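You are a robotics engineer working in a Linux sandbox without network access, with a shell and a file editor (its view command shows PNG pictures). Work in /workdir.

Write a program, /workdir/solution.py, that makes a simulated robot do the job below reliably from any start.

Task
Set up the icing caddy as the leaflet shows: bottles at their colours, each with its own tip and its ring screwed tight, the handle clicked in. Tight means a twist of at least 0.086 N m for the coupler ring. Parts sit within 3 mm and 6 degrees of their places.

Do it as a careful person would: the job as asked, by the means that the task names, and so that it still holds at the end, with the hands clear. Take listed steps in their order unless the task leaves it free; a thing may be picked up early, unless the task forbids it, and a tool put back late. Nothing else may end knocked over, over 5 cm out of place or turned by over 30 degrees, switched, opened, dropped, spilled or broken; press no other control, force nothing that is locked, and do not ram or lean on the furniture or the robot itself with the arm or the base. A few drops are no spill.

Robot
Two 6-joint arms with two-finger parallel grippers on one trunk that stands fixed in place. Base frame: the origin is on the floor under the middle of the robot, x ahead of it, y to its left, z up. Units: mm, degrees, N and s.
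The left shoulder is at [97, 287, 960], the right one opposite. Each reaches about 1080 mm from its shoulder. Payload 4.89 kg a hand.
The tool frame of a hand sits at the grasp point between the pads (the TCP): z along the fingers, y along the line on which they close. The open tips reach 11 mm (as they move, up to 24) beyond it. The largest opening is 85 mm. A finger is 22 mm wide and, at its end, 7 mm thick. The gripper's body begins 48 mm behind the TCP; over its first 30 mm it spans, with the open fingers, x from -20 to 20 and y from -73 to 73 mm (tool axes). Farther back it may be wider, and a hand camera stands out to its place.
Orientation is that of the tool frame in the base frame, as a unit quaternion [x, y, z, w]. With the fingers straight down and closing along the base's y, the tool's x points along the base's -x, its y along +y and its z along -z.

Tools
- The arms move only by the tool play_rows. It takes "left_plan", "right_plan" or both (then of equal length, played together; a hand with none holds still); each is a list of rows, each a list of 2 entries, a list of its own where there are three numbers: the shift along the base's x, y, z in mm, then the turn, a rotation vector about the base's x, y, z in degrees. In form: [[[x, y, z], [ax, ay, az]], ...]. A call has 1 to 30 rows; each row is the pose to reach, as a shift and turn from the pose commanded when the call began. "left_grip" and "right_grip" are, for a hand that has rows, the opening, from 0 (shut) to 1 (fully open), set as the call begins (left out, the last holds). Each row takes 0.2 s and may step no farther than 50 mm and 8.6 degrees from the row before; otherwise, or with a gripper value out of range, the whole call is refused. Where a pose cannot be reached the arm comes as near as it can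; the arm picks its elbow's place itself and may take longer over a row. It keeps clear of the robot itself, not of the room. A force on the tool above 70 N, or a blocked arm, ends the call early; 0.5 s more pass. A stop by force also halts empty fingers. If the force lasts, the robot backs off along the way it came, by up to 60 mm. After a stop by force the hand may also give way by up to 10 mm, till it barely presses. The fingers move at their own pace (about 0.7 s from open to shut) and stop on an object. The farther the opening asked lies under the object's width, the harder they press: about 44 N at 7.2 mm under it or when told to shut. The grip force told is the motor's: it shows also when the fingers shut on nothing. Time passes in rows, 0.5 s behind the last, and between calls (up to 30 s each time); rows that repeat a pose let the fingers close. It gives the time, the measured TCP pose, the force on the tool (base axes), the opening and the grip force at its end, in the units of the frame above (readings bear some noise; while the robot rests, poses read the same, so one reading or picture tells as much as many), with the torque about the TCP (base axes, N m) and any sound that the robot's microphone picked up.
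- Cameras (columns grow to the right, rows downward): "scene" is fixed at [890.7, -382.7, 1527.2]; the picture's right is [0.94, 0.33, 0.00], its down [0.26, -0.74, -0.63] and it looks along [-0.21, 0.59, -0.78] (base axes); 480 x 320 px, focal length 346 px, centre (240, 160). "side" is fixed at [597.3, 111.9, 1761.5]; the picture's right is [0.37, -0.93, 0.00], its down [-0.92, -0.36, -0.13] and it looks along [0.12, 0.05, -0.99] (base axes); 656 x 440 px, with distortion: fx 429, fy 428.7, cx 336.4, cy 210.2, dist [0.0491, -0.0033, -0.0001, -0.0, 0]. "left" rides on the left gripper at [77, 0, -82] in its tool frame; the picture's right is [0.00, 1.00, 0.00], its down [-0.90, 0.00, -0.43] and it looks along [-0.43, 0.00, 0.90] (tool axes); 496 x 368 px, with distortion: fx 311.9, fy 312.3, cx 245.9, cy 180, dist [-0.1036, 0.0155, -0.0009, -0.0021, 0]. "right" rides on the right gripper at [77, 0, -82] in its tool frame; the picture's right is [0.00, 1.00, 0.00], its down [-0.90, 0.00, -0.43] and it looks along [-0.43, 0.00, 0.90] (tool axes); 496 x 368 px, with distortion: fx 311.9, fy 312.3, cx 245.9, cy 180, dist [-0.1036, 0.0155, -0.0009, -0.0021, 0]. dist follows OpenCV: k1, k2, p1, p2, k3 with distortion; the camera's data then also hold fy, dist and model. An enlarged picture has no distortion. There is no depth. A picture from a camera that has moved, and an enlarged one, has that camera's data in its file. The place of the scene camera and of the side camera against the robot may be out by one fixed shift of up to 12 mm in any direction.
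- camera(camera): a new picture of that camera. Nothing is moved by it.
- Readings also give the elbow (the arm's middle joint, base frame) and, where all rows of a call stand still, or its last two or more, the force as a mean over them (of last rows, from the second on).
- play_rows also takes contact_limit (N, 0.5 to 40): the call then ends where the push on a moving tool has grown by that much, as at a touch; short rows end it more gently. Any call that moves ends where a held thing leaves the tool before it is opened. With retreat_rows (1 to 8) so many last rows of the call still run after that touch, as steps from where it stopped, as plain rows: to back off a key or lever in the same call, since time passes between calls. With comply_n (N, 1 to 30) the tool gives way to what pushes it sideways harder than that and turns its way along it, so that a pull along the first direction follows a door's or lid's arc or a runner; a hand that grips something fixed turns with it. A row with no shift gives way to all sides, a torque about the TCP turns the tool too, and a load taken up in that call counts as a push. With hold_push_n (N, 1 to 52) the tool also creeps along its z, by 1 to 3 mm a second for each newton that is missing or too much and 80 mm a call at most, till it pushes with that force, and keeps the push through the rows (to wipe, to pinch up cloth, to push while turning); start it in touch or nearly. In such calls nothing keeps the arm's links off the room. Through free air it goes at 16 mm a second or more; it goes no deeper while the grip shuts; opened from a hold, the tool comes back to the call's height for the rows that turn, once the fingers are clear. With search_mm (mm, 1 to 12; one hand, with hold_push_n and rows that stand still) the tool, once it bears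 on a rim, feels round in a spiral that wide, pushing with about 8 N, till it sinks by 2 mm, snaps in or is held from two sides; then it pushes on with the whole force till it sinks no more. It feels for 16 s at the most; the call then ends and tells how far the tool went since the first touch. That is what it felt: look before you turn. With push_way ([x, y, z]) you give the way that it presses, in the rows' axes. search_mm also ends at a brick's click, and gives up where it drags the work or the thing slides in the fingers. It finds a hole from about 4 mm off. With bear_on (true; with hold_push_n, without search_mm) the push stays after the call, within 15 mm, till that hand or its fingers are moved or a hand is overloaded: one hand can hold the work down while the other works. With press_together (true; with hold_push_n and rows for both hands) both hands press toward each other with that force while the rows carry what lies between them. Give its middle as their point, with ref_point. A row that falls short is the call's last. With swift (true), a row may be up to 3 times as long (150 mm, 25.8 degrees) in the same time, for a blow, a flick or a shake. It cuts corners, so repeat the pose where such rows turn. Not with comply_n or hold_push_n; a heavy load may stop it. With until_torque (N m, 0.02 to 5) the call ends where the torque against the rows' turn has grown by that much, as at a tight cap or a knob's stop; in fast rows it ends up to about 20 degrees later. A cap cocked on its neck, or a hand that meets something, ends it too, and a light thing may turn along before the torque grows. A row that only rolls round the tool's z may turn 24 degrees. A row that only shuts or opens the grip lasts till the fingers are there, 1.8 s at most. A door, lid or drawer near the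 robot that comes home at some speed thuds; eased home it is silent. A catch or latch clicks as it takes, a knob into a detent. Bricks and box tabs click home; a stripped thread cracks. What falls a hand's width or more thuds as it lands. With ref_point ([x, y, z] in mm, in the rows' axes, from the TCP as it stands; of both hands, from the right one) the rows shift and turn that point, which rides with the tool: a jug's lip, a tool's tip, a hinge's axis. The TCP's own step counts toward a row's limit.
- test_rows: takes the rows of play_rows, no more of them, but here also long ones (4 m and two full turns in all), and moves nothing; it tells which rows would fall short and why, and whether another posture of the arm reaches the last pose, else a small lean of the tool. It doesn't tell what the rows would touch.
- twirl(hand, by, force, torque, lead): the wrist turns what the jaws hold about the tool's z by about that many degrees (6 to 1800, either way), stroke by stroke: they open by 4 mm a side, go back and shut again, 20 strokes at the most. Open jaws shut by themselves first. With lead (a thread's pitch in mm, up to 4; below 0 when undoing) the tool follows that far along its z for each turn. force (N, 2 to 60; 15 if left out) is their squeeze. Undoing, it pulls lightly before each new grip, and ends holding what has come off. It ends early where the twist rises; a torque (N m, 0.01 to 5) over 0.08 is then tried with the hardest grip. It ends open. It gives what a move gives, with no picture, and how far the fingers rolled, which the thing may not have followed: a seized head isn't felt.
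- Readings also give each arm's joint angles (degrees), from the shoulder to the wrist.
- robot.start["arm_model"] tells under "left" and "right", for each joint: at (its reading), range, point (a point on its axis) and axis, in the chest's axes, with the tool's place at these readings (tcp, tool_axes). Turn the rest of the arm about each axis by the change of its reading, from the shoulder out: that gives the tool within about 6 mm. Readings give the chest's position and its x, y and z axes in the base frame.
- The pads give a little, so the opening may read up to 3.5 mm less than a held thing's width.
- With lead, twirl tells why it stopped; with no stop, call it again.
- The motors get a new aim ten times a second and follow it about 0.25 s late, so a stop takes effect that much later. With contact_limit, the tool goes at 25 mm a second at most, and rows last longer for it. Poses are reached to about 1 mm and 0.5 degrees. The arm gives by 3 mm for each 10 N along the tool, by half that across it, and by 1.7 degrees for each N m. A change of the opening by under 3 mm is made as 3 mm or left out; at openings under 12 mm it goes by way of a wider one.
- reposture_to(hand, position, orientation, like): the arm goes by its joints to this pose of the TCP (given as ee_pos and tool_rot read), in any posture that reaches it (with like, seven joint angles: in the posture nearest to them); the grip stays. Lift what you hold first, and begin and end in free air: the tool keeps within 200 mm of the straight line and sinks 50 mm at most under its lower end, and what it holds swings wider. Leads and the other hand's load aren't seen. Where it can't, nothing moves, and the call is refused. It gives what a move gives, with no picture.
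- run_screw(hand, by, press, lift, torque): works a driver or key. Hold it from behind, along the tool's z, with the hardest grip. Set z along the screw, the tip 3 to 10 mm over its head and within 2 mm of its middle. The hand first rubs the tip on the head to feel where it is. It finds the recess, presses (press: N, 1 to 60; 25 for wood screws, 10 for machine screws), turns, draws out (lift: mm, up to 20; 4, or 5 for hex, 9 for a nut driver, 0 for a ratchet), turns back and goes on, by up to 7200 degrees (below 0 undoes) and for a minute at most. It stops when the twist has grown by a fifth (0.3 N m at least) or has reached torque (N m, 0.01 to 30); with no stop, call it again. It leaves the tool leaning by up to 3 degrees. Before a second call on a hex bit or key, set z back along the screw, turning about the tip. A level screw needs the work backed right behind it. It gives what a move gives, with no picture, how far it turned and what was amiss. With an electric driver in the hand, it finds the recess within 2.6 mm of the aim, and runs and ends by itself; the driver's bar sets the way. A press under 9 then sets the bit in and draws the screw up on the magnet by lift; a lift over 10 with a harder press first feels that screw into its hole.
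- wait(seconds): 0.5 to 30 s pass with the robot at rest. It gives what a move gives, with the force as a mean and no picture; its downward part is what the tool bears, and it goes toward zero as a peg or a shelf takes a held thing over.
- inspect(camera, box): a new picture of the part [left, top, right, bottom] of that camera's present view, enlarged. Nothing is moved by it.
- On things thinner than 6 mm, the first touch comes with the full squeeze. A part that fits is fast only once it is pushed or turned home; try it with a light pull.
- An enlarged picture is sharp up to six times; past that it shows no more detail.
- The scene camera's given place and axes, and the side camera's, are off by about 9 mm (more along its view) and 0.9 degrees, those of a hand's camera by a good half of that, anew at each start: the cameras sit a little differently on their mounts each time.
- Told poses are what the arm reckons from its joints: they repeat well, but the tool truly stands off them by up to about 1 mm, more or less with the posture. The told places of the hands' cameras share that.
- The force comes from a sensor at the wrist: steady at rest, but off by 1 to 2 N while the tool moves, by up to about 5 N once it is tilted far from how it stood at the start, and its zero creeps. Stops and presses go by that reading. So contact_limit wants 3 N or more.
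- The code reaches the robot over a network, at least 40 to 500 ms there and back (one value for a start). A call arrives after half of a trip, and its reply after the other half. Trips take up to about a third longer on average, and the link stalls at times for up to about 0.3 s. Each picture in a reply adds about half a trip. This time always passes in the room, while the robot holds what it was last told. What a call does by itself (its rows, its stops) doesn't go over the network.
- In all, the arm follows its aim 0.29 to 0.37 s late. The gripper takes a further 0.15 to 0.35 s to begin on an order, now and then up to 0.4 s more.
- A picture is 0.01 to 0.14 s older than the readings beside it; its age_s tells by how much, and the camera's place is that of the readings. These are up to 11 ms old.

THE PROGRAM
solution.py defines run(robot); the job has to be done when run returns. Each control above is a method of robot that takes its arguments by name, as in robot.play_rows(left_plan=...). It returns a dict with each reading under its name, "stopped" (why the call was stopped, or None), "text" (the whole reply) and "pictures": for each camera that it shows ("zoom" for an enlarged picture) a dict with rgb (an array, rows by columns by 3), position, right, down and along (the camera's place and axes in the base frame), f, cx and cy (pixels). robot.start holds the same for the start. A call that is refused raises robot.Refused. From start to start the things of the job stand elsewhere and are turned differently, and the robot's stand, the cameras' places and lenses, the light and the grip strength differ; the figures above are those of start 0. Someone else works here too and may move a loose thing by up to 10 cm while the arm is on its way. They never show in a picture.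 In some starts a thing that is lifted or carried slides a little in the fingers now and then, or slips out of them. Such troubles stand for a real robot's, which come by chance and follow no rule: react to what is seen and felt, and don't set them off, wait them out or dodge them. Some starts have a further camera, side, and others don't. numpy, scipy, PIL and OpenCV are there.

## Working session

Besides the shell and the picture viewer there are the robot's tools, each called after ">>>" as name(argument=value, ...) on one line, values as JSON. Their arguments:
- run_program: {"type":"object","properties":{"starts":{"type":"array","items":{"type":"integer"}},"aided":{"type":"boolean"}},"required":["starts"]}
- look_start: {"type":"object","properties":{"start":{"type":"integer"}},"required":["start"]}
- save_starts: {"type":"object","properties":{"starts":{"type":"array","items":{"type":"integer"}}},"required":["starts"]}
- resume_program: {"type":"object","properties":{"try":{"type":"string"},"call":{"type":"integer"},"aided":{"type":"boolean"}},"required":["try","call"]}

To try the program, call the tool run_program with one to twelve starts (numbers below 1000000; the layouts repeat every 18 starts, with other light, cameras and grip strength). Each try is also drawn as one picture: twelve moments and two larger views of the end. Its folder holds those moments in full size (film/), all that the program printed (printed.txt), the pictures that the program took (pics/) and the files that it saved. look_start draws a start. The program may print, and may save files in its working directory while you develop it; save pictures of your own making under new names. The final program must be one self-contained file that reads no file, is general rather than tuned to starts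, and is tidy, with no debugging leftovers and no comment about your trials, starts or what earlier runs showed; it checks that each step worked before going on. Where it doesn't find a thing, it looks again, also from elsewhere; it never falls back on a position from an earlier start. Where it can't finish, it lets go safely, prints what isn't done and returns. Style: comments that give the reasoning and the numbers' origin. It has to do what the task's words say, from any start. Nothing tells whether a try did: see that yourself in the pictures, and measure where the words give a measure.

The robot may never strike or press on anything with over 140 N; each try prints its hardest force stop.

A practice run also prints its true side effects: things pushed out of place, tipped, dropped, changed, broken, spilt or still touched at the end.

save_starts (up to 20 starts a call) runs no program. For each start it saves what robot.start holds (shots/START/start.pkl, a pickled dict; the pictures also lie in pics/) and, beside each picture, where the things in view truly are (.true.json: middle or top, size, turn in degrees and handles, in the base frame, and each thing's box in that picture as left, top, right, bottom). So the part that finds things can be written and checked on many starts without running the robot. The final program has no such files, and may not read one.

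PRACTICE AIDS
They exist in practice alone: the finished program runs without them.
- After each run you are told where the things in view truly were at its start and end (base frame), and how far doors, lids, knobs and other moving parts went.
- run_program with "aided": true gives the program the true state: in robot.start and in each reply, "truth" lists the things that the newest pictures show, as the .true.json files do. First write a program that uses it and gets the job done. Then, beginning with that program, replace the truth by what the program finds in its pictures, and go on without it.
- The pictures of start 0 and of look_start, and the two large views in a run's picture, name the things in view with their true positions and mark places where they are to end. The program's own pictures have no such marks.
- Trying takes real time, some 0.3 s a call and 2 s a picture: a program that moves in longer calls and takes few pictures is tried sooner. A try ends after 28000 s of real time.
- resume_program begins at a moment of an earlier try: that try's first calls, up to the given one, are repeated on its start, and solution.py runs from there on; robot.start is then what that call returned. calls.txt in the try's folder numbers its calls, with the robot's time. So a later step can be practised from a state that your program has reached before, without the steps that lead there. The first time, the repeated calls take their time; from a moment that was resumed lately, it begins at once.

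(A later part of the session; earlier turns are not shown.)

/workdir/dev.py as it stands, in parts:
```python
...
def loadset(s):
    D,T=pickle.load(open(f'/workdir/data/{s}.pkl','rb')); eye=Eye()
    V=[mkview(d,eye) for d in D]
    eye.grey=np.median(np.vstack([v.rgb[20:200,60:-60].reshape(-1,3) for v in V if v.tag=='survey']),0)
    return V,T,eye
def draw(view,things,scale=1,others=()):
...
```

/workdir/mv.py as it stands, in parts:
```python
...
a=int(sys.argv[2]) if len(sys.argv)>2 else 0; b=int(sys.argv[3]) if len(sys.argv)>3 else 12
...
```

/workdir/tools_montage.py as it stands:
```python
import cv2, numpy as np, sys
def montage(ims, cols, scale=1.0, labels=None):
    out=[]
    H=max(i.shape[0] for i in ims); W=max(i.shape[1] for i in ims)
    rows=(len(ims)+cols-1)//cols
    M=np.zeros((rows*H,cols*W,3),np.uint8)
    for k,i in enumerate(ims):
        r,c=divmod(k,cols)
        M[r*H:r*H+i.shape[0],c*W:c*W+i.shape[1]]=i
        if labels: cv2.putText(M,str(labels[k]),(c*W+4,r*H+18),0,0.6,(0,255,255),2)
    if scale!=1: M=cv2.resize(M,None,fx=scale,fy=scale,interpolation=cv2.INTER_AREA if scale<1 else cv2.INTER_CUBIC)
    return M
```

View /workdir/v/a.png

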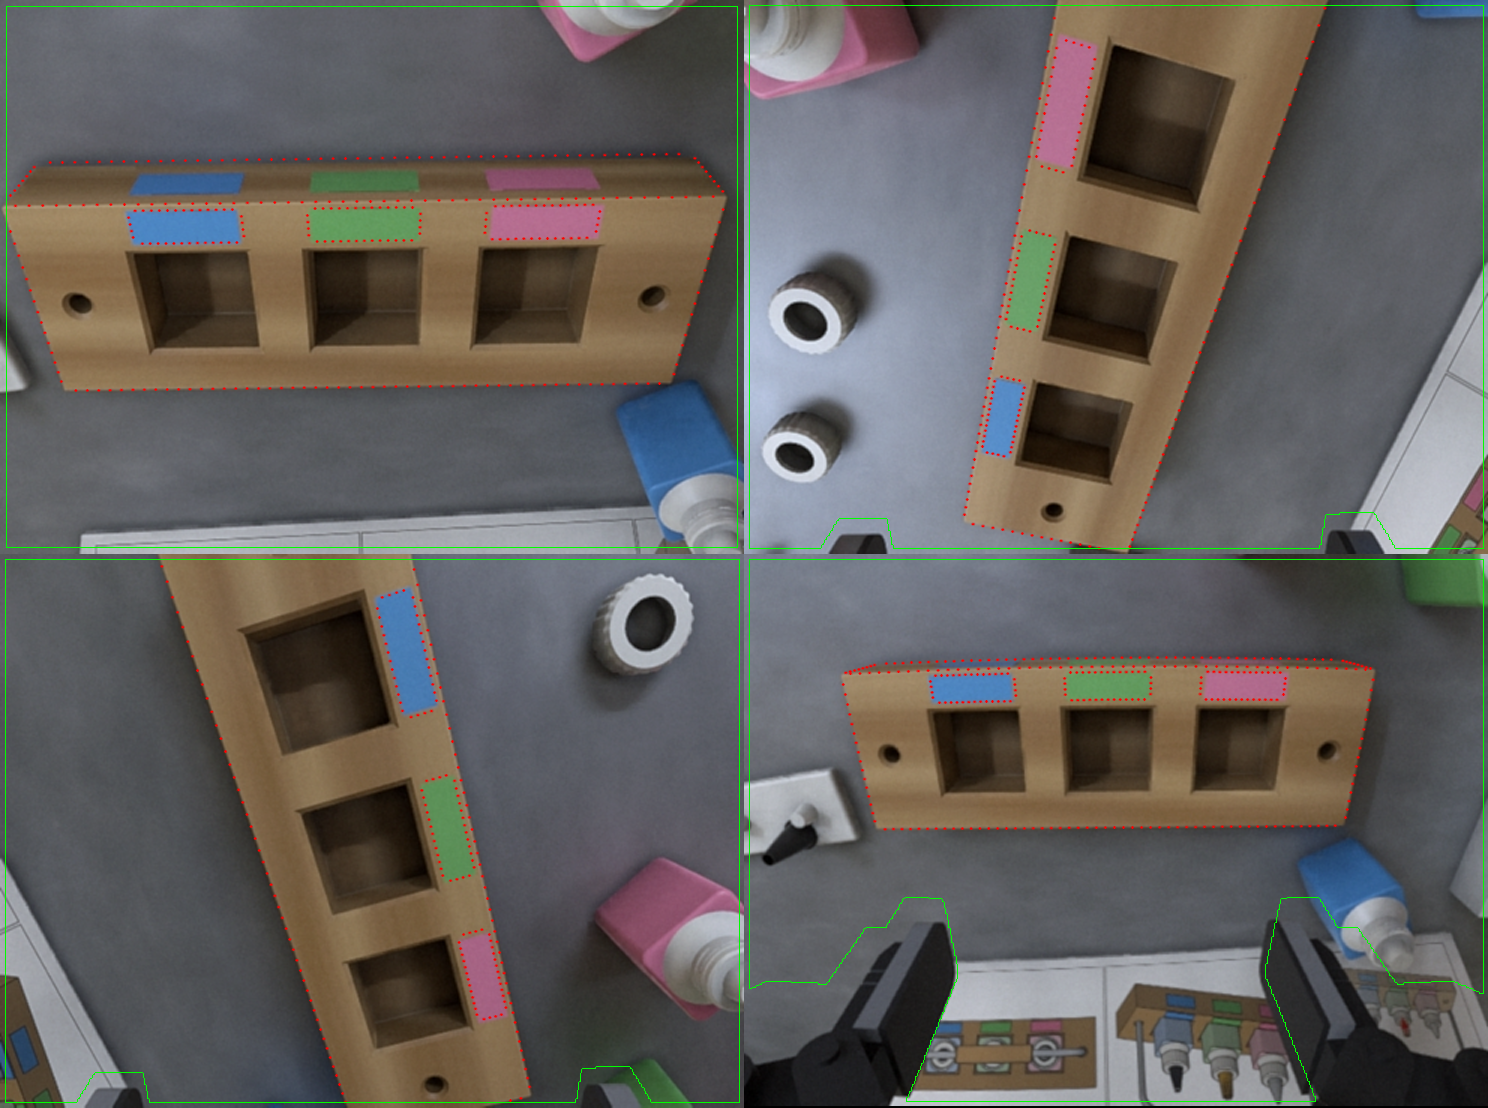

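```bash
cd /workdir && ls && cat src/p1_shapes.py
```

```text
data
dev.py
dv.py
lib0.py
mv.py
pics
runs
shots
solution.py
src
start0
t_cal.py
tools_montage.py
v
import itertools

import cv2
import numpy as np
from scipy import ndimage
from scipy.spatial.transform import Rotation

X, Y, Z = np.eye(3)


# ---------------------------------------------------------------------------------------------
# Poses: 4 x 4 matrices, in mm and degrees
# ---------------------------------------------------------------------------------------------

def unit(v):
    v = np.asarray(v, float)
    return v / np.maximum(np.linalg.norm(v, axis=-1, keepdims=True), 1e-9)


def frame(axes=np.eye(3), at=(0, 0, 0)):
    pose = np.eye(4)
    pose[:3, :3], pose[:3, 3] = axes, at
    return pose


def shift(*by):
    return frame(at=np.ravel(by))


def turn(axis, degrees, about=(0, 0, 0)):
    axes = Rotation.from_rotvec(unit(axis) * degrees, degrees=True).as_matrix()
    return frame(axes, about - axes @ about)


def inverse(pose):
    return frame(pose[:3, :3].T, -pose[:3, :3].T @ pose[:3, 3])


def carry(pose, points):
    return np.asarray(points, float) @ pose[:3, :3].T + pose[:3, 3]


def rotation_vector(pose):
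    return Rotation.from_matrix(pose[:3, :3]).as_rotvec(degrees=True)


def angle_between(a, b):
    return np.degrees(np.arccos(np.clip(np.sum(unit(a) * unit(b), -1), -1, 1)))


def heading(v):
    return np.degrees(np.arctan2(v[1], v[0]))


def wrap(degrees, period=360):
    return (degrees + period / 2) % period - period / 2


def lattice(*ranges):
    return np.stack(np.meshgrid(*ranges, indexing="ij"), -1).reshape(-1, len(ranges)).astype(float)


# ---------------------------------------------------------------------------------------------
# Shapes. A solid tells how far points are from it (for clearance and for what hides what) and
# which edges a camera at `eye` may see of it, as points with tangents.
# ---------------------------------------------------------------------------------------------

def line(a, b, pitch):
    """Points along an edge; its very ends are left out, where other edges meet it."""
    a, b = np.asarray(a, float), np.asarray(b, float)
    n = max(1, int(np.linalg.norm(b - a) / pitch))
    share = (np.arange(n) + 1) / (n + 1)
    return a + share[:, None] * (b - a), np.tile(unit(b - a), (n, 1))


def circle(centre, radius, pitch):
    angle = np.linspace(0, 2 * np.pi, max(10, int(2 * np.pi * radius / pitch)), endpoint=False)
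    out = np.c_[np.cos(angle), np.sin(angle), 0 * angle]
    return centre + radius * out, np.cross(Z, out)


def rectangle(centre, half_u, half_v, pitch):
    corners = [np.add(centre, np.multiply(half_u, i) + np.multiply(half_v, j))
               for i, j in ((-1, -1), (1, -1), (1, 1), (-1, 1))]
    return [line(corners[k - 1], corners[k], pitch) for k in range(4)]


def flanks(a, b, radius, eye, pitch):
    """Both outlines of a round bar from a to b."""
    points, tangents = line(a, b, pitch)
    side = radius * unit(np.cross(tangents, eye - points))
    return [(points + side, tangents), (points - side, tangents)] if radius else [(points, tangents)]


class Block:
    def __init__(self, centre, size, rounding=0.0):
        self.centre, self.rounding = np.array(centre, float), rounding
        self.half = np.array(size) / 2 - rounding

    def distance(self, points):
        q = np.abs(points - self.centre) - self.half
        return np.linalg.norm(np.maximum(q, 0), axis=-1) + np.minimum(q.max(-1), 0) - self.rounding

    def edges(self, eye, pitch):
        corners = lattice((-1, 1), (-1, 1), (-1, 1))
        return [edge for a, b in itertools.combinations(corners, 2) if np.sum(a != b) == 1
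                for edge in flanks(self.centre + a * self.half, self.centre + b * self.half,
                                   self.rounding, eye, pitch)]


class Bar:
    def __init__(self, a, b, radius):
        self.a, self.b, self.radius = np.array(a, float), np.array(b, float), radius

    def distance(self, points):
        along = self.b - self.a
        share = np.clip((points - self.a) @ along / (along @ along), 0, 1)
        return np.linalg.norm(points - self.a - share[..., None] * along, axis=-1) - self.radius

    def edges(self, eye, pitch):
        return flanks(self.a, self.b, self.radius, eye, pitch)


class Lathe:
    """A profile of (radius, height) pairs turned about an axis; `rims` are its sharp circles."""

    def __init__(self, profile, rims, pose=np.eye(4)):
        self.profile, self.rims, self.pose = np.array(profile, float), rims, pose
        self.back = inverse(pose)

    def distance(self, points):
        local = carry(self.back, points)
        r, z = np.hypot(local[..., 0], local[..., 1]), local[..., 2]
        nearest, inside = np.full(r.shape, np.inf), np.zeros(r.shape, bool)
        for (r0, z0), (r1, z1) in zip(self.profile, self.profile[1:]):
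            dr, dz = r1 - r0, z1 - z0
            share = np.clip(((r - r0) * dr + (z - z0) * dz) / (dr * dr + dz * dz), 0, 1)
            nearest = np.minimum(nearest, (r - r0 - share * dr) ** 2 + (z - z0 - share * dz) ** 2)
            if dz:
                inside ^= ((z0 > z) != (z1 > z)) & (r < r0 + (z - z0) * dr / dz)
        return np.where(inside, -1, 1) * np.sqrt(nearest)

    def edges(self, eye, pitch):
        eye = carry(self.back, eye)
        found = [circle(z * Z, r, pitch) for r, z in self.profile[list(self.rims)]]
        for (r0, z0), (r1, z1) in zip(self.profile, self.profile[1:]):
            if z1 - z0 < 3:
                continue
            # A cone's outline lies where its normal is square to the line of sight.
            cosine = (r0 + (r1 - r0) / (z1 - z0) * (eye[2] - z0)) / max(np.hypot(*eye[:2]), 1e-6)
            if abs(cosine) < 0.9:
                for angle in np.arctan2(eye[1], eye[0]) + np.arccos(cosine) * np.array([-1, 1]):
                    out = np.array([np.cos(angle), np.sin(angle), 0])
                    found.append(line(r0 * out + z0 * Z, r1 * out + z1 * Z, pitch))
        return [(carry(self.pose, p), t @ self.pose[:3, :3].T) for p, t in found]


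class Shape:
    """Solids, drawn edges (`marks`) and, as `bounds`, the corners of a box round it all."""

    def __init__(self, solids, low, high, pitch, marks=()):
        self.solids, self.pitch, self.marks = solids, pitch, list(marks)
        self.box = Block(np.add(low, high) / 2, np.subtract(high, low))
        self.bounds = lattice(*zip(low, high))

    def distance(self, points, exact_within=25):
        result = self.box.distance(points)
        near = result < exact_within
        if near.any():
            result[near] = np.min([solid.distance(points[near]) for solid in self.solids], 0)
        return result

    def edges(self, eye):
        found = self.marks + [edge for solid in self.solids for edge in solid.edges(eye, self.pitch)]
        return np.vstack([p for p, _ in found]), np.vstack([t for _, t in found])


# The parts' dimensions, as measured on them. Each frame has its origin under the part's middle.
POCKET_X = {"pink": 65.0, "green": 0.0, "blue": -65.0}  # caddy: x along it, y to the colour labels
CADDY_TOP, POCKET_FLOOR, LABEL_Y = 40.0, 12.0, 33.0
LEG_X, LEG_DEPTH = 114.0, 20.0      # the handle's legs and the caddy's holes for them
GRIP_Z, REST_FLOOR = 140.0, 4.0     # the wooden grip over the legs' ends; the ends in the rest
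BODY_TOP, NECK_TOP, BOTTLE_TOP = 60.0, 82.0, 91.0
TIP_HEIGHT, RING_HEIGHT, RACK_TOP = 34.0, 17.0, 10.0
RING_STARTS, RING_HOME = 75.0, 69.0  # the ring's lower edge on the bottle: two turns apart
THREAD_PITCH = 3.0
TIP_OF = {"pink": "silver", "green": "gold", "blue": "black"}  # the leaflet's step 3

CADDY = Shape(
    [Block((0, 0, 20), (260, 84, 40))], (-130, -42, 0), (130, 42, 40), 5,
    [edge for x in POCKET_X.values()
     for edge in rectangle((x, LABEL_Y, CADDY_TOP), 20.5 * X, 6.5 * Y, 3)]
    + [circle(np.array([x, 0, CADDY_TOP - 2.3]), 4.5, 2) for x in (-LEG_X, LEG_X)])
BOTTLE = Shape(
    [Block((0, 0, 30), (42, 42, 60), 3.0),
     Lathe([(0, 59), (19.3, 59), (19.3, 60), (12.8, 68), (12.8, 82), (7.5, 82), (6, 91), (0, 91)],
           (2, 4, 6))],
    (-21, -21, 0), (21, 21, 91), 3)
RING = Shape(
    [Lathe([(13.4, 0), (17, 0), (17, 15.5), (15.5, 17), (9.7, 17), (9.7, 14), (13.4, 14), (13.4, 0)],
           (0, 1, 2, 4))],
    (-17, -17, 0), (17, 17, 17), 2.5)
TIP_NOSE = {"silver": 2.5, "gold": 5.5, "black": 4.0}
TIPS = {name: Shape(
    [Lathe([(0, 0), (11, 0), (11, 1), (8.7, 1), (8.2, 10), (nose, 34), (0, 34)], (1, 5))],
    (-11, -11, 0), (11, 11, 34), 2) for name, nose in TIP_NOSE.items()}
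RACK = Shape(
    [Block((0, 0, 5), (150, 48, 10), 2.0)]
    + [Lathe([(0, 9), (6.5, 9), (4.5, 22), (0, 22)], (2,), shift(x, 0, 0)) for x in (-50, 0, 50)],
    (-75, -24, 0), (75, 24, 22), 4)
REST = Shape([Block((0, 0, 17), (268, 48, 34))], (-134, -24, 0), (134, 24, 34), 6)
HANDLE = Shape(
    [Lathe([(0, -50), (9.5, -50), (11, -48), (11, 48), (9.5, 50), (0, 50)], (1, 4),
           shift(0, 0, GRIP_Z) @ turn(Y, 90)),
     Bar((-96, 0, GRIP_Z), (96, 0, GRIP_Z), 4)]
    + [Bar((s * x0, 0, z0), (s * x1, 0, z1), 4) for s in (-1, 1)
       for x0, z0, x1, z1 in ((LEG_X, 4, LEG_X, 122), (LEG_X, 122, 109, 135), (109, 135, 96, GRIP_Z))],
    (-118, -11, 0), (118, 11, 151), 5)


class Thing:
    def __init__(self, name, shape, pose):
        self.name, self.shape, self.pose = name, shape, pose

    @property
    def middle(self):
        return carry(self.pose, self.shape.box.centre)

    @property
    def tilt(self):
        return angle_between(self.pose[:3, 2], Z)

    def at(self, pose):
        return Thing(self.name, self.shape, pose)

    def distance(self, points, exact_within=25):
        return self.shape.distance(carry(inverse(self.pose), points), exact_within)
```

```bash
cd /workdir && cat src/p2_view.py && cat dev.py && cat t_cal.py && cat lib0.py
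```

```text
# ---------------------------------------------------------------------------------------------
# The hand and its camera (tool frame)
# ---------------------------------------------------------------------------------------------

CAMERA_TILT = 25.5  # the camera looks this far from the tool's z, towards the fingers
NOMINAL_MOUNT = shift(77, 0, -82) @ turn(Y, -CAMERA_TILT) @ turn(Z, 90)


def finger_reach(opening):
    """How far the fingers' ends lie beyond the TCP; they swing forward as they shut."""
    return np.interp(opening, (0, 20, 34, 45, 60, 85), (23.8, 24.1, 23.1, 21.8, 19.0, 10.8))


def finger_parts(opening):
    """Corners of each finger's pad, of the metal behind it and of its links."""
    inner, end = opening / 2, finger_reach(opening)
    pad = lattice((-11, 11), (inner, inner + 7), (end - 38, end))
    back = lattice((-8, 8), (inner + 7, inner + 14), (end - 40, end - 8))
    links = np.vstack([lattice((-19, 19), (inner + 1, inner + 16), (end - 37,)),
                       lattice((-15, 15), (inner + 32,), (end - 44,)),
                       lattice((-19, 19), (8, 68), (-72,))])
    return [part * (1, side, 1) for part in (pad, back, links) for side in (-1, 1)]


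class Eye:
    """What is learnt about one hand's camera: how it sits, and the bench's grey in its pictures."""

    def __init__(self):
        self.mount, self.grey, self.calibrated = NOMINAL_MOUNT, None, False


class View:
    """One picture from a hand, with the tool's pose and opening as it was taken."""

    def __init__(self, picture, tool, opening, eye):
        self.rgb, self.tool, self.opening, self.eye = picture["rgb"], tool, opening, eye
        self.focal = np.array([picture["f"], picture.get("fy", picture["f"])])
        self.centre = np.array([picture["cx"], picture["cy"]]) - 0.5  # pixel 0 spans 0 to 1
        self.dist = picture.get("dist")
        self.size = np.array(self.rgb.shape[1::-1])
        self.cache = {}

    @property
    def pose(self):
        return self.tool @ self.eye.mount

    def project(self, points, pose=None):
        local = carry(inverse(self.pose if pose is None else pose), points)
        xy = local[..., :2] / np.maximum(local[..., 2:], 1.0)
        if self.dist is not None:
            k1, k2, p1, p2, k3 = self.dist
            x, y = xy[..., 0], xy[..., 1]
            r2 = np.minimum(x * x + y * y, 2.0)  # the polynomial holds only inside the picture
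            radial = 1 + r2 * (k1 + r2 * (k2 + r2 * k3))
            xy = np.stack([x * radial + 2 * p1 * x * y + p2 * (r2 + 2 * x * x),
                           y * radial + p1 * (r2 + 2 * y * y) + 2 * p2 * x * y], -1)
        return xy * self.focal + self.centre

    def pixels_per_mm(self, point):
        return self.focal[0] / max(carry(inverse(self.pose), point)[2], 20.0)

    def cached(self, key, make):
        if key not in self.cache:
            self.cache[key] = make()
        return self.cache[key]

    def unmasked(self):
        """1 where the picture shows the room, 0 on the hand's own fingers and along the border."""
        def make():
            mask = np.ones(self.rgb.shape[:2], np.uint8)
            for part in finger_parts(self.opening):
                between = np.vstack([part * s + part[k] * (1 - s)
                                     for k in range(len(part)) for s in (0.33, 1)])
                pixels = self.project(carry(self.tool, between)).clip(-5000, 5000)
                cv2.fillConvexPoly(mask, cv2.convexHull(pixels.astype(np.int32)), 0)
            margin = int(0.8 * self.pixels_per_mm(self.tool[:3, 3])) + 1
            return cv2.erode(mask, np.ones((2 * margin + 1,) * 2, np.uint8), borderValue=0).astype("f4")
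        return self.cached(("mask", self.eye.calibrated), make)

    def shows(self, pixels):
        return sample(self.unmasked(), pixels) > 0.99

    def colour(self, blur=0.7):
        """The picture in units of the bench's grey, which takes out brightness and colour cast."""
        return self.cached(("colour", blur), lambda: cv2.GaussianBlur(
            (self.rgb / self.eye.grey).astype("f4"), (0, 0), blur))

    def slopes(self, blur):
        """The colour gradient's products (xx, xy, yy), scaled so that a step reads as its height."""
        def make():
            image = np.sqrt(self.colour(blur)) * 2.5 * np.hypot(blur, 0.8)
            gx, gy = (cv2.Sobel(image, -1, i, 1 - i) / 8 for i in (1, 0))
            return np.dstack([(gx * gx).sum(2), (gx * gy).sum(2), (gy * gy).sum(2)])
        return self.cached(("slopes", blur), make)


def sample(image, pixels):
    """The image's values at any array of pixel positions; 0 outside it."""
    flat = np.asarray(pixels, "f4").reshape(-1, 2).clip(-9, 9000)
    rows = np.resize(flat, (len(flat) // 1024 + 1, 1024, 2))  # remap wants a picture-like array
    values = cv2.remap(image, rows, None, cv2.INTER_LINEAR).reshape((-1,) + image.shape[2:])
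    return values[:len(flat)].reshape(np.shape(pixels)[:-1] + image.shape[2:])


# ---------------------------------------------------------------------------------------------
# Fitting a shape's edges to pictures
# ---------------------------------------------------------------------------------------------

SIGHT_STEPS = np.cumsum(np.linspace(0.8, 14, 22))  # finer near the edge, out to 160 mm


def hidden(points, eye, things):
    """Which points the things hide from a camera at `eye`."""
    way = points[:, None] + SIGHT_STEPS[:, None] * unit(eye - points)[:, None]
    result = np.zeros(len(points), bool)
    if len(points):
        low, high = way.min((0, 1)), way.max((0, 1))
        for thing in things:
            corners = carry(thing.pose, thing.shape.bounds)
            if np.all(corners.min(0) < high) and np.all(corners.max(0) > low):
                result |= (thing.distance(way, 0) < -0.2).any(1)
    return result


def seen_edges(thing, view, others=()):
    """The thing's edge points that the view should show, and their normals in the picture."""
    eye = view.pose[:3, 3]
    points, tangents = thing.shape.edges(carry(inverse(thing.pose), eye))
    points, tangents = carry(thing.pose, points), tangents @ thing.pose[:3, :3].T
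    pixels = view.project(points)
    along = view.project(points + 0.1 * tangents) - pixels
    keep = view.shows(pixels)
    keep[keep] = ~hidden(points[keep], eye, [thing, *others])
    return points[keep], unit(along[keep])[:, ::-1] * (1, -1)


def edge_evidence(view, pixels, normals, blur):
    """Near 1 on a clear edge of that direction, 0 on a plain surface, below 0 across an edge."""
    xx, xy, yy = np.moveaxis(sample(view.slopes(blur), pixels), -1, 0)
    across = xx * normals[:, 0] ** 2 + 2 * xy * normals[:, 0] * normals[:, 1] + yy * normals[:, 1] ** 2
    across, along = np.sqrt(np.maximum(across, 0)), np.sqrt(np.maximum(xx + yy - across, 0))
    return (across - along) / (across + along + 0.08)  # 0.08: a few times the cameras' grain


def match(thing, views, others=(), offsets=np.zeros((1, 3)), slack=0.4):
    """Mean edge evidence for the thing at each of the offsets, give or take `slack` mm."""
    total, count = np.zeros(len(offsets)), 15.0  # a few edge points alone are not to convince
    for view in views:
        points, normals = seen_edges(thing, view, others)
        if len(points):
            blur = 1.5 ** round(np.log(max(1.0, slack * view.pixels_per_mm(thing.middle))) / np.log(1.5))
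            total += edge_evidence(view, view.project(points + offsets[:, None]), normals, blur).sum(1)
            count += len(points)
    return total / count


def nearest_edges(view, pixels, normals, reach):
    """For each pixel, the way along its normal to the likeliest edge, and that edge's weight."""
    steps = np.arange(-np.ceil(reach) - 2, np.ceil(reach) + 2.1, 0.5)
    across = pixels[:, None] + steps[:, None] * normals[:, None]
    aside = normals[:, None, ::-1] * (1.5, -1.5)
    profile = sum(sample(view.colour(), across + k * aside) for k in (-1, 0, 1)) / 3
    slope = np.linalg.norm(profile[:, 4:] - profile[:, :-4], axis=-1)
    slope *= view.shows(across)[:, 2:-2]
    steps = steps[2:-2]
    inner = slope[:, 1:-1]
    peaks = np.sqrt(inner) * (inner >= slope[:, :-2]) * (inner > slope[:, 2:])
    k = 1 + np.argmax(peaks * np.exp(-(steps[1:-1] / reach) ** 2), 1)
    before, top, after = (slope[np.arange(len(k)), k + d] for d in (-1, 0, 1))
    between = np.clip(0.5 * (after - before) / np.maximum(2 * top - before - after, 1e-6), -1, 1)
    return steps[k] + 0.5 * between, peaks.any(1) * top ** 2 / (top ** 2 + 0.08 ** 2)


def nudge(pose, ways, amounts, pivot):
    """The pose moved along and turned about axes: `ways` holds (is it a turn, axis) pairs."""
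    for (turns, axis), amount in zip(ways, amounts):
        pose = (turn(axis, amount, pivot) if turns else shift(amount * axis)) @ pose
    return pose


SLIDE = [(False, X), (False, Y)]
SWIVEL = SLIDE + [(True, Z)]
RISE = [(False, Z)]
TILT = [(True, X), (True, Y)]
ANY_WAY = SWIVEL + RISE + TILT


def fit(thing, views, ways, others=(), reach=3.0, calibrate=False):
    """The thing moved, in the given ways, until its edges lie on the pictures' edges.

    Edges are sought within `reach` mm, then ever nearer. With `calibrate`, the mount of the views'
    camera is solved for as well; the views then have to come from well-turned poses of the tool.
    """
    eye, n = views[0].eye, len(ways)
    mount_ways = ANY_WAY if calibrate else []
    for within in np.geomspace(reach, 0.6, 7):
        rows, misses, weights = [], [], []
        for view in views:
            points, normals = seen_edges(thing, view, others)
            if not len(points):
                continue
            scale, pixels = view.pixels_per_mm(thing.middle), view.project(points)
            reach_px = max(within * scale, 1.5)
            miss, weight = nearest_edges(view, pixels, normals, reach_px)
            moved = [view.project(carry(nudge(np.eye(4), [way], [0.01], thing.middle), points))
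                     for way in ways]
            moved += [view.project(points, view.pose @ nudge(np.eye(4), [way], [0.01], 0 * Z))
                      for way in mount_ways]
            rows.append(np.stack([((m - pixels) * normals).sum(1) / 0.01 for m in moved], 1) / reach_px)
            misses.append(miss / reach_px)
            weights.append(weight)
        if not rows:
            break
        rows, misses, weights = np.vstack(rows), np.concatenate(misses), np.concatenate(weights)
        step = np.zeros(rows.shape[1])
        for _ in range(5):  # Cauchy weights, so that stray edges lose their say
            w = weights / (1 + ((misses - rows @ step) / 0.35) ** 2)
            step = np.linalg.solve(rows.T @ (w[:, None] * rows) + 0.02 * np.eye(len(step)),
                                   rows.T @ (w * misses))
        thing = thing.at(nudge(thing.pose, ways, step[:n], thing.middle))
        if calibrate:
            eye.mount = eye.mount @ nudge(np.eye(4), mount_ways, step[n:], 0 * Z)
    return thing


import glob,pickle,sys,time
exec(''.join(open(f).read() for f in sorted(glob.glob('/workdir/src/p*.py'))))
from tools_montage import montage
np.set_printoptions(precision=2,suppress=True,linewidth=220)
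def mkview(d,eye):
    c=d['cam']; Rc=np.c_[c['right'],c['down'],c['along']]; u,_,vt=np.linalg.svd(Rc)
    tool=frame(u@vt@NOMINAL_MOUNT[:3,:3].T,d['p'])
    v=View(c,tool,d['w'],eye); v.tag=d['tag']; return v
def loadset(s):
    D,T=pickle.load(open(f'/workdir/data/{s}.pkl','rb')); eye=Eye()
    V=[mkview(d,eye) for d in D]
    eye.grey=np.median(np.vstack([v.rgb[20:200,60:-60].reshape(-1,3) for v in V if v.tag=='survey']),0)
    return V,T,eye
def draw(view,things,scale=1,others=()):
    im=np.clip(view.rgb/view.eye.grey*95,0,255).astype(np.uint8)[:,:,::-1]
    im=cv2.resize(im,None,fx=scale,fy=scale,interpolation=cv2.INTER_CUBIC).copy()
    for t in things:
        p,n=seen_edges(t,view,[o for o in list(things)+list(others) if o is not t])
        for u in view.project(p): cv2.circle(im,tuple(((u+.5)*scale*8-4).astype(int)),6,(0,0,255),-1,cv2.LINE_AA,3)
    m=cv2.resize(view.unmasked(),None,fx=scale,fy=scale,interpolation=cv2.INTER_NEAREST).astype(np.uint8)
    cv2.drawContours(im,cv2.findContours(m,cv2.RETR_LIST,cv2.CHAIN_APPROX_NONE)[0],-1,(0,255,0),1)
    return im
from dev import *
for s in range(18,36):
    V,T,eye=loadset(s); t0=time.time()
    c=np.array(T['icing caddy']['centre'])
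    cad=Thing('caddy',CADDY,shift(c-[0,0,20])@turn(Z,90))
    Zs=[v for v in V if v.tag=='calibz']; Fs=[v for v in V if v.tag=='calib']
    cad=fit(cad,Fs,SWIVEL+RISE,reach=10,calibrate=True)
    cad=fit(cad,Zs,SWIVEL+RISE,reach=3,calibrate=True)
    d=inverse(NOMINAL_MOUNT)@eye.mount
    per=[ (fit(cad,[v],SWIVEL,reach=2).pose[:2,3]-cad.pose[:2,3]) for v in Zs+Fs[:1]+V[:3]]
    print(s,cad.pose[:3,3]-c+[0,0,20],round(heading(cad.pose[:,0]),2),'mount',eye.mount[:3,3]-NOMINAL_MOUNT[:3,3],rotation_vector(d),match(cad,Zs),np.round(np.ravel(per),1),round(time.time()-t0,1))
    if s==20: cv2.imwrite('v/a.png',montage([draw(v,[cad],1.5) for v in (Zs[0],Zs[1],Zs[3],Fs[2])],2))
import numpy as np, cv2, pickle
from scipy.spatial.transform import Rotation as Rot
DOWN=Rot.from_quat([0,1,0,0])
class Arm:
    def __init__(s,robot,hand):
        s.r=robot; s.h=hand; st=robot.start
        s.p=np.array(st[hand+'_ee_pos'],float); s.R=Rot.from_quat(st[hand+'_tool_rot']); s.last=st
    def go(s,p,R=None,grip=None,step=45,ang=8,hold=0,**kw):
        R=R or s.R; p=np.array(p,float)
        while True:
            d=p-s.p; rv=(R*s.R.inv()).as_rotvec(degrees=True)
            n=max(1,int(np.ceil(max(np.linalg.norm(d)/step,np.linalg.norm(rv)/ang))))
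            m=min(n,30-hold)
            rows=[[list(d*k/n),list(rv*k/n)] for k in range(1,m+1)]
            rows+= [rows[-1]]*hold
            a={s.h+'_plan':rows}
            if grip is not None: a[s.h+'_grip']=grip
            o=s.r.play_rows(**a,**kw); s.last=o
            if o['stopped']:
                s.p=np.array(o[s.h+'_ee_pos']); s.R=Rot.from_quat(o[s.h+'_tool_rot']); return o
            s.p=s.p+d*m/n; s.R=Rot.from_rotvec(rv*m/n,degrees=True)*s.R
            if m==n: return o
def tool(yaw=0,pitch=0):
    return Rot.from_euler('z',yaw,degrees=True)*Rot.from_euler('y',-pitch,degrees=True)*DOWN
MOUNT_P=np.array([77.,0,-82]); _a=np.radians(25.5)
MOUNT_R=np.array([[0,1,0],[-np.cos(_a),0,-np.sin(_a)],[-np.sin(_a),0,np.cos(_a)]]).T
def zoom(robot,arm,P,rad):
    c=dict(f=311.9,cx=245.9,cy=180,dist=[-0.1036,0.0155]); R=arm.R.as_matrix()
    q=(R@MOUNT_R).T@(np.array(P,float)-arm.p-R@MOUNT_P)
    x,y=q[:2]/q[2]; r2=x*x+y*y; k=1+c['dist'][0]*r2+c['dist'][1]*r2*r2
    u,v=c['cx']+c['f']*x*k,c['cy']+c['f']*y*k; h=rad*c['f']/q[2]; w=h*496/368
    box=[max(0,u-w),max(0,v-h),min(496,u+w),min(368,v+h)]
    return robot.inspect(camera=arm.h,box=[int(b) for b in box])
def view(arm,P,dist,yaw=0,pitch=0,up=8):
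    R=tool(yaw,pitch); M=R.as_matrix(); C=M@MOUNT_R
    d=C@np.array([0,-np.sin(np.radians(up)),np.cos(np.radians(up))])
    return np.array(P,float)-d*dist-M@MOUNT_P,R
def rep(tag,o,h='left'):
    extra=[l for l in o['text'].split('\n') if not l.startswith(('time_s','left_','right_','chest','stopped','left joints allow','right joints allow'))]
    print(tag,'t',o['time_s'],'p',o[h+'_ee_pos'],'F',o[h+'_wrist_force'],'T',o[h+'_wrist_torque'],'w',o[h+'_grip_width'],'g',o[h+'_grasp_force'],'|',(o['stopped'] or '')[:75],extra)
def truth(o,name):
    return [t for t in o['truth'] if name in t['name']]
def grip(a,w,n=1):
    o=a.r.play_rows(**{a.h+'_plan':[[[0,0,0],[0,0,0]]]*n,a.h+'_grip':w/85}); a.last=o; return o
def tool2(yaw=0,pitch=0,roll=0):
    return Rot.from_euler('z',yaw,degrees=True)*Rot.from_euler('x',roll,degrees=True)*Rot.from_euler('y',-pitch,degrees=True)*DOWN
```

View /workdir/start0/pics/000_scene.png

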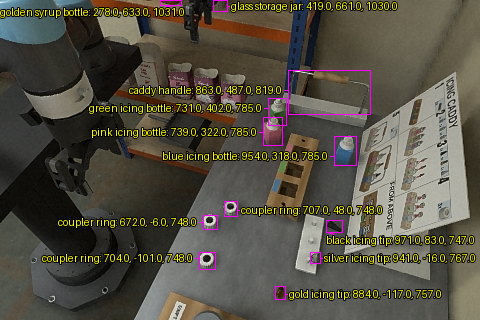

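```bash
cd /workdir && cat solution.py && cat tools_montage.py mv.py && cat > t_show.py <<'E'
from dev import *
s=int(sys.argv[1]); V,T,eye=loadset(s)
cv2.imwrite('v/a.png',montage([draw(v,[],1) for v in V if v.tag=='survey'],3))
for k,t in T.items(): print(k,np.round(t.get('centre',[0]),0),t.get('yaw'),t.get('tilt'),t.get('size'))
E
python t_show.py 18
```

```text
import numpy as np, cv2, pickle
from scipy.spatial.transform import Rotation as Rot
DOWN=Rot.from_quat([0,1,0,0])
class Arm:
    def __init__(s,robot,hand):
        s.r=robot; s.h=hand; st=robot.start
        s.p=np.array(st[hand+'_ee_pos'],float); s.R=Rot.from_quat(st[hand+'_tool_rot']); s.last=st
    def go(s,p,R=None,grip=None,step=45,ang=8,hold=0,**kw):
        R=R or s.R; p=np.array(p,float)
        while True:
            d=p-s.p; rv=(R*s.R.inv()).as_rotvec(degrees=True)
            n=max(1,int(np.ceil(max(np.linalg.norm(d)/step,np.linalg.norm(rv)/ang))))
            m=min(n,30-hold)
            rows=[[list(d*k/n),list(rv*k/n)] for k in range(1,m+1)]
            rows+= [rows[-1]]*hold
            a={s.h+'_plan':rows}
            if grip is not None: a[s.h+'_grip']=grip
            o=s.r.play_rows(**a,**kw); s.last=o
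            if o['stopped']:
                s.p=np.array(o[s.h+'_ee_pos']); s.R=Rot.from_quat(o[s.h+'_tool_rot']); return o
            s.p=s.p+d*m/n; s.R=Rot.from_rotvec(rv*m/n,degrees=True)*s.R
            if m==n: return o
def tool(yaw=0,pitch=0):
    return Rot.from_euler('z',yaw,degrees=True)*Rot.from_euler('y',-pitch,degrees=True)*DOWN
MOUNT_P=np.array([77.,0,-82]); _a=np.radians(25.5)
MOUNT_R=np.array([[0,1,0],[-np.cos(_a),0,-np.sin(_a)],[-np.sin(_a),0,np.cos(_a)]]).T
def zoom(robot,arm,P,rad):
    c=dict(f=311.9,cx=245.9,cy=180,dist=[-0.1036,0.0155]); R=arm.R.as_matrix()
    q=(R@MOUNT_R).T@(np.array(P,float)-arm.p-R@MOUNT_P)
    x,y=q[:2]/q[2]; r2=x*x+y*y; k=1+c['dist'][0]*r2+c['dist'][1]*r2*r2
    u,v=c['cx']+c['f']*x*k,c['cy']+c['f']*y*k; h=rad*c['f']/q[2]; w=h*496/368
    box=[max(0,u-w),max(0,v-h),min(496,u+w),min(368,v+h)]
    return robot.inspect(camera=arm.h,box=[int(b) for b in box])
def view(arm,P,dist,yaw=0,pitch=0,up=8):
    R=tool(yaw,pitch); M=R.as_matrix(); C=M@MOUNT_R
    d=C@np.array([0,-np.sin(np.radians(up)),np.cos(np.radians(up))])
    return np.array(P,float)-d*dist-M@MOUNT_P,R
def rep(tag,o,h='left'):
    extra=[l for l in o['text'].split('\n') if not l.startswith(('time_s','left_','right_','chest','stopped','left joints allow','right joints allow'))]
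    print(tag,'t',o['time_s'],'p',o[h+'_ee_pos'],'F',o[h+'_wrist_force'],'T',o[h+'_wrist_torque'],'w',o[h+'_grip_width'],'g',o[h+'_grasp_force'],'|',(o['stopped'] or '')[:75],extra)
def truth(o,name):
    return [t for t in o['truth'] if name in t['name']]
def grip(a,w,n=1):
    o=a.r.play_rows(**{a.h+'_plan':[[[0,0,0],[0,0,0]]]*n,a.h+'_grip':w/85}); a.last=o; return o
def tool2(yaw=0,pitch=0,roll=0):
    return Rot.from_euler('z',yaw,degrees=True)*Rot.from_euler('x',roll,degrees=True)*Rot.from_euler('y',-pitch,degrees=True)*DOWN
def run(robot):
    L=Arm(robot,'left'); R=Arm(robot,'right'); D=[]; T={}
    def keep(o,tag):
        c=list(o['pictures'].values())[0]
        for t in o['truth']: T[t['name']+str(t.get('centre') if 'ring' in t['name'] else '')]=t
        D.append(dict(tag=tag,cam=c,p=L.last['left_ee_pos'],q=L.last['left_tool_rot'],w=L.last['left_grip_width']))
    R.go([430,-330,1080],tool(0,0))
    for p,yaw,pitch in (([700,330,1080],10,0),([820,300,1040],5,5),([800,130,1040],-10,5),([760,-30,1030],-20,10),([660,-30,1070],-10,0),([680,160,1080],0,0)):
        o=L.go(p,tool(yaw,pitch),hold=2)
        if 'out of reach' in o['text']: print('OOR',p)
        keep(robot.camera(camera='left'),'survey')
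    C=np.array(T['icing caddy']['centre'])+[0,0,20]
    for yaw,pitch,dist in ((0,15,300),(-75,5,250),(0,0,230),(75,-5,250)):
        p,r=view(L,C,dist,yaw,pitch,10)
        o=L.go(p,r,hold=2)
        if 'out of reach' in o['text']: print('OOR',p)
        keep(robot.camera(camera='left'),'calib')
        keep(zoom(robot,L,C,100),'calibz')
    F=np.array(T['leaflet']['centre'])
    p,r=view(L,F+[-40,0,-50],330,0,30,10); p[2]=max(p[2],980); L.go(p,r,hold=2)
    keep(zoom(robot,L,F+[-40,0,-50],90),'leaflet')
    pickle.dump((D,T),open('data.pkl','wb'))
import cv2, numpy as np, sys
def montage(ims, cols, scale=1.0, labels=None):
    out=[]
    H=max(i.shape[0] for i in ims); W=max(i.shape[1] for i in ims)
    rows=(len(ims)+cols-1)//cols
    M=np.zeros((rows*H,cols*W,3),np.uint8)
    for k,i in enumerate(ims):
        r,c=divmod(k,cols)
        M[r*H:r*H+i.shape[0],c*W:c*W+i.shape[1]]=i
        if labels: cv2.putText(M,str(labels[k]),(c*W+4,r*H+18),0,0.6,(0,255,255),2)
    if scale!=1: M=cv2.resize(M,None,fx=scale,fy=scale,interpolation=cv2.INTER_AREA if scale<1 else cv2.INTER_CUBIC)
    return M
import sys,glob
from tools_montage import *
run=glob.glob(f'runs/{sys.argv[1]}*')[0]
f=sorted(x for x in glob.glob(run+'/pics/*.png') if not x.split('/')[-1].startswith('000'))
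a=int(sys.argv[2]) if len(sys.argv)>2 else 0; b=int(sys.argv[3]) if len(sys.argv)>3 else 12
cols=int(sys.argv[4]) if len(sys.argv)>4 else 3; sc=float(sys.argv[5]) if len(sys.argv)>5 else 1
print(len(f),'pictures'); f=f[a:b]
ims=[cv2.resize(cv2.imread(x),(496,369)) for x in f]
cv2.imwrite('v/a.png',montage(ims,cols,sc,[x.split('/')[-1][:-4] for x in f]))
pink icing bottle [739. 322. 785.] -54.0 0 [42.0, 42.0, 91.0]
silver icing tip [941. -16. 767.] -35.0 0 [22.0, 22.0, 34.0]
green icing bottle [731. 402. 785.] -45.0 0 [42.0, 42.0, 91.0]
gold icing tip [ 884. -117.  757.] 41.0 0 [22.0, 22.0, 34.0]
blue icing bottle [954. 318. 785.] -95.0 0 [42.0, 42.0, 91.0]
black icing tip [971.  83. 747.] -106.0 102 [22.0, 22.0, 34.0]
coupler ring[672.0, -6.0, 748.0] [672.  -6. 748.] -88.0 0 [34.0, 34.0, 17.0]
coupler ring[707.0, 48.0, 748.0] [707.  48. 748.] -90.0 0 [34.0, 34.0, 17.0]
coupler ring[704.0, -101.0, 748.0] [ 704. -101.  748.] 177.0 0 [34.0, 34.0, 17.0]
caddy handle [863. 487. 819.] 1.0 0 [236.0, 22.0, 151.0]
icing caddy [836. 200. 760.] -90.0 0 [260.0, 84.0, 40.0]
handle rest [863. 487. 757.] -89.0 0 [50.0, 270.0, 34.0]
glass storage jar [ 419.  661. 1030.] 9.0 0 [100.0, 100.0, 164.0]
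leaflet [1098.  232.  873.] -89.0 0 [420.0, 193.0, 265.0]
nozzle stand [923.  23. 751.] -87.0 0 [150.0, 48.0, 22.0]
tape spool [ 808. -372.  825.] 155.0 90 [80.0, 80.0, 43.0]
empty core [ 808. -372.  824.] 108.0 90 [83.0, 83.0, 24.0]
```

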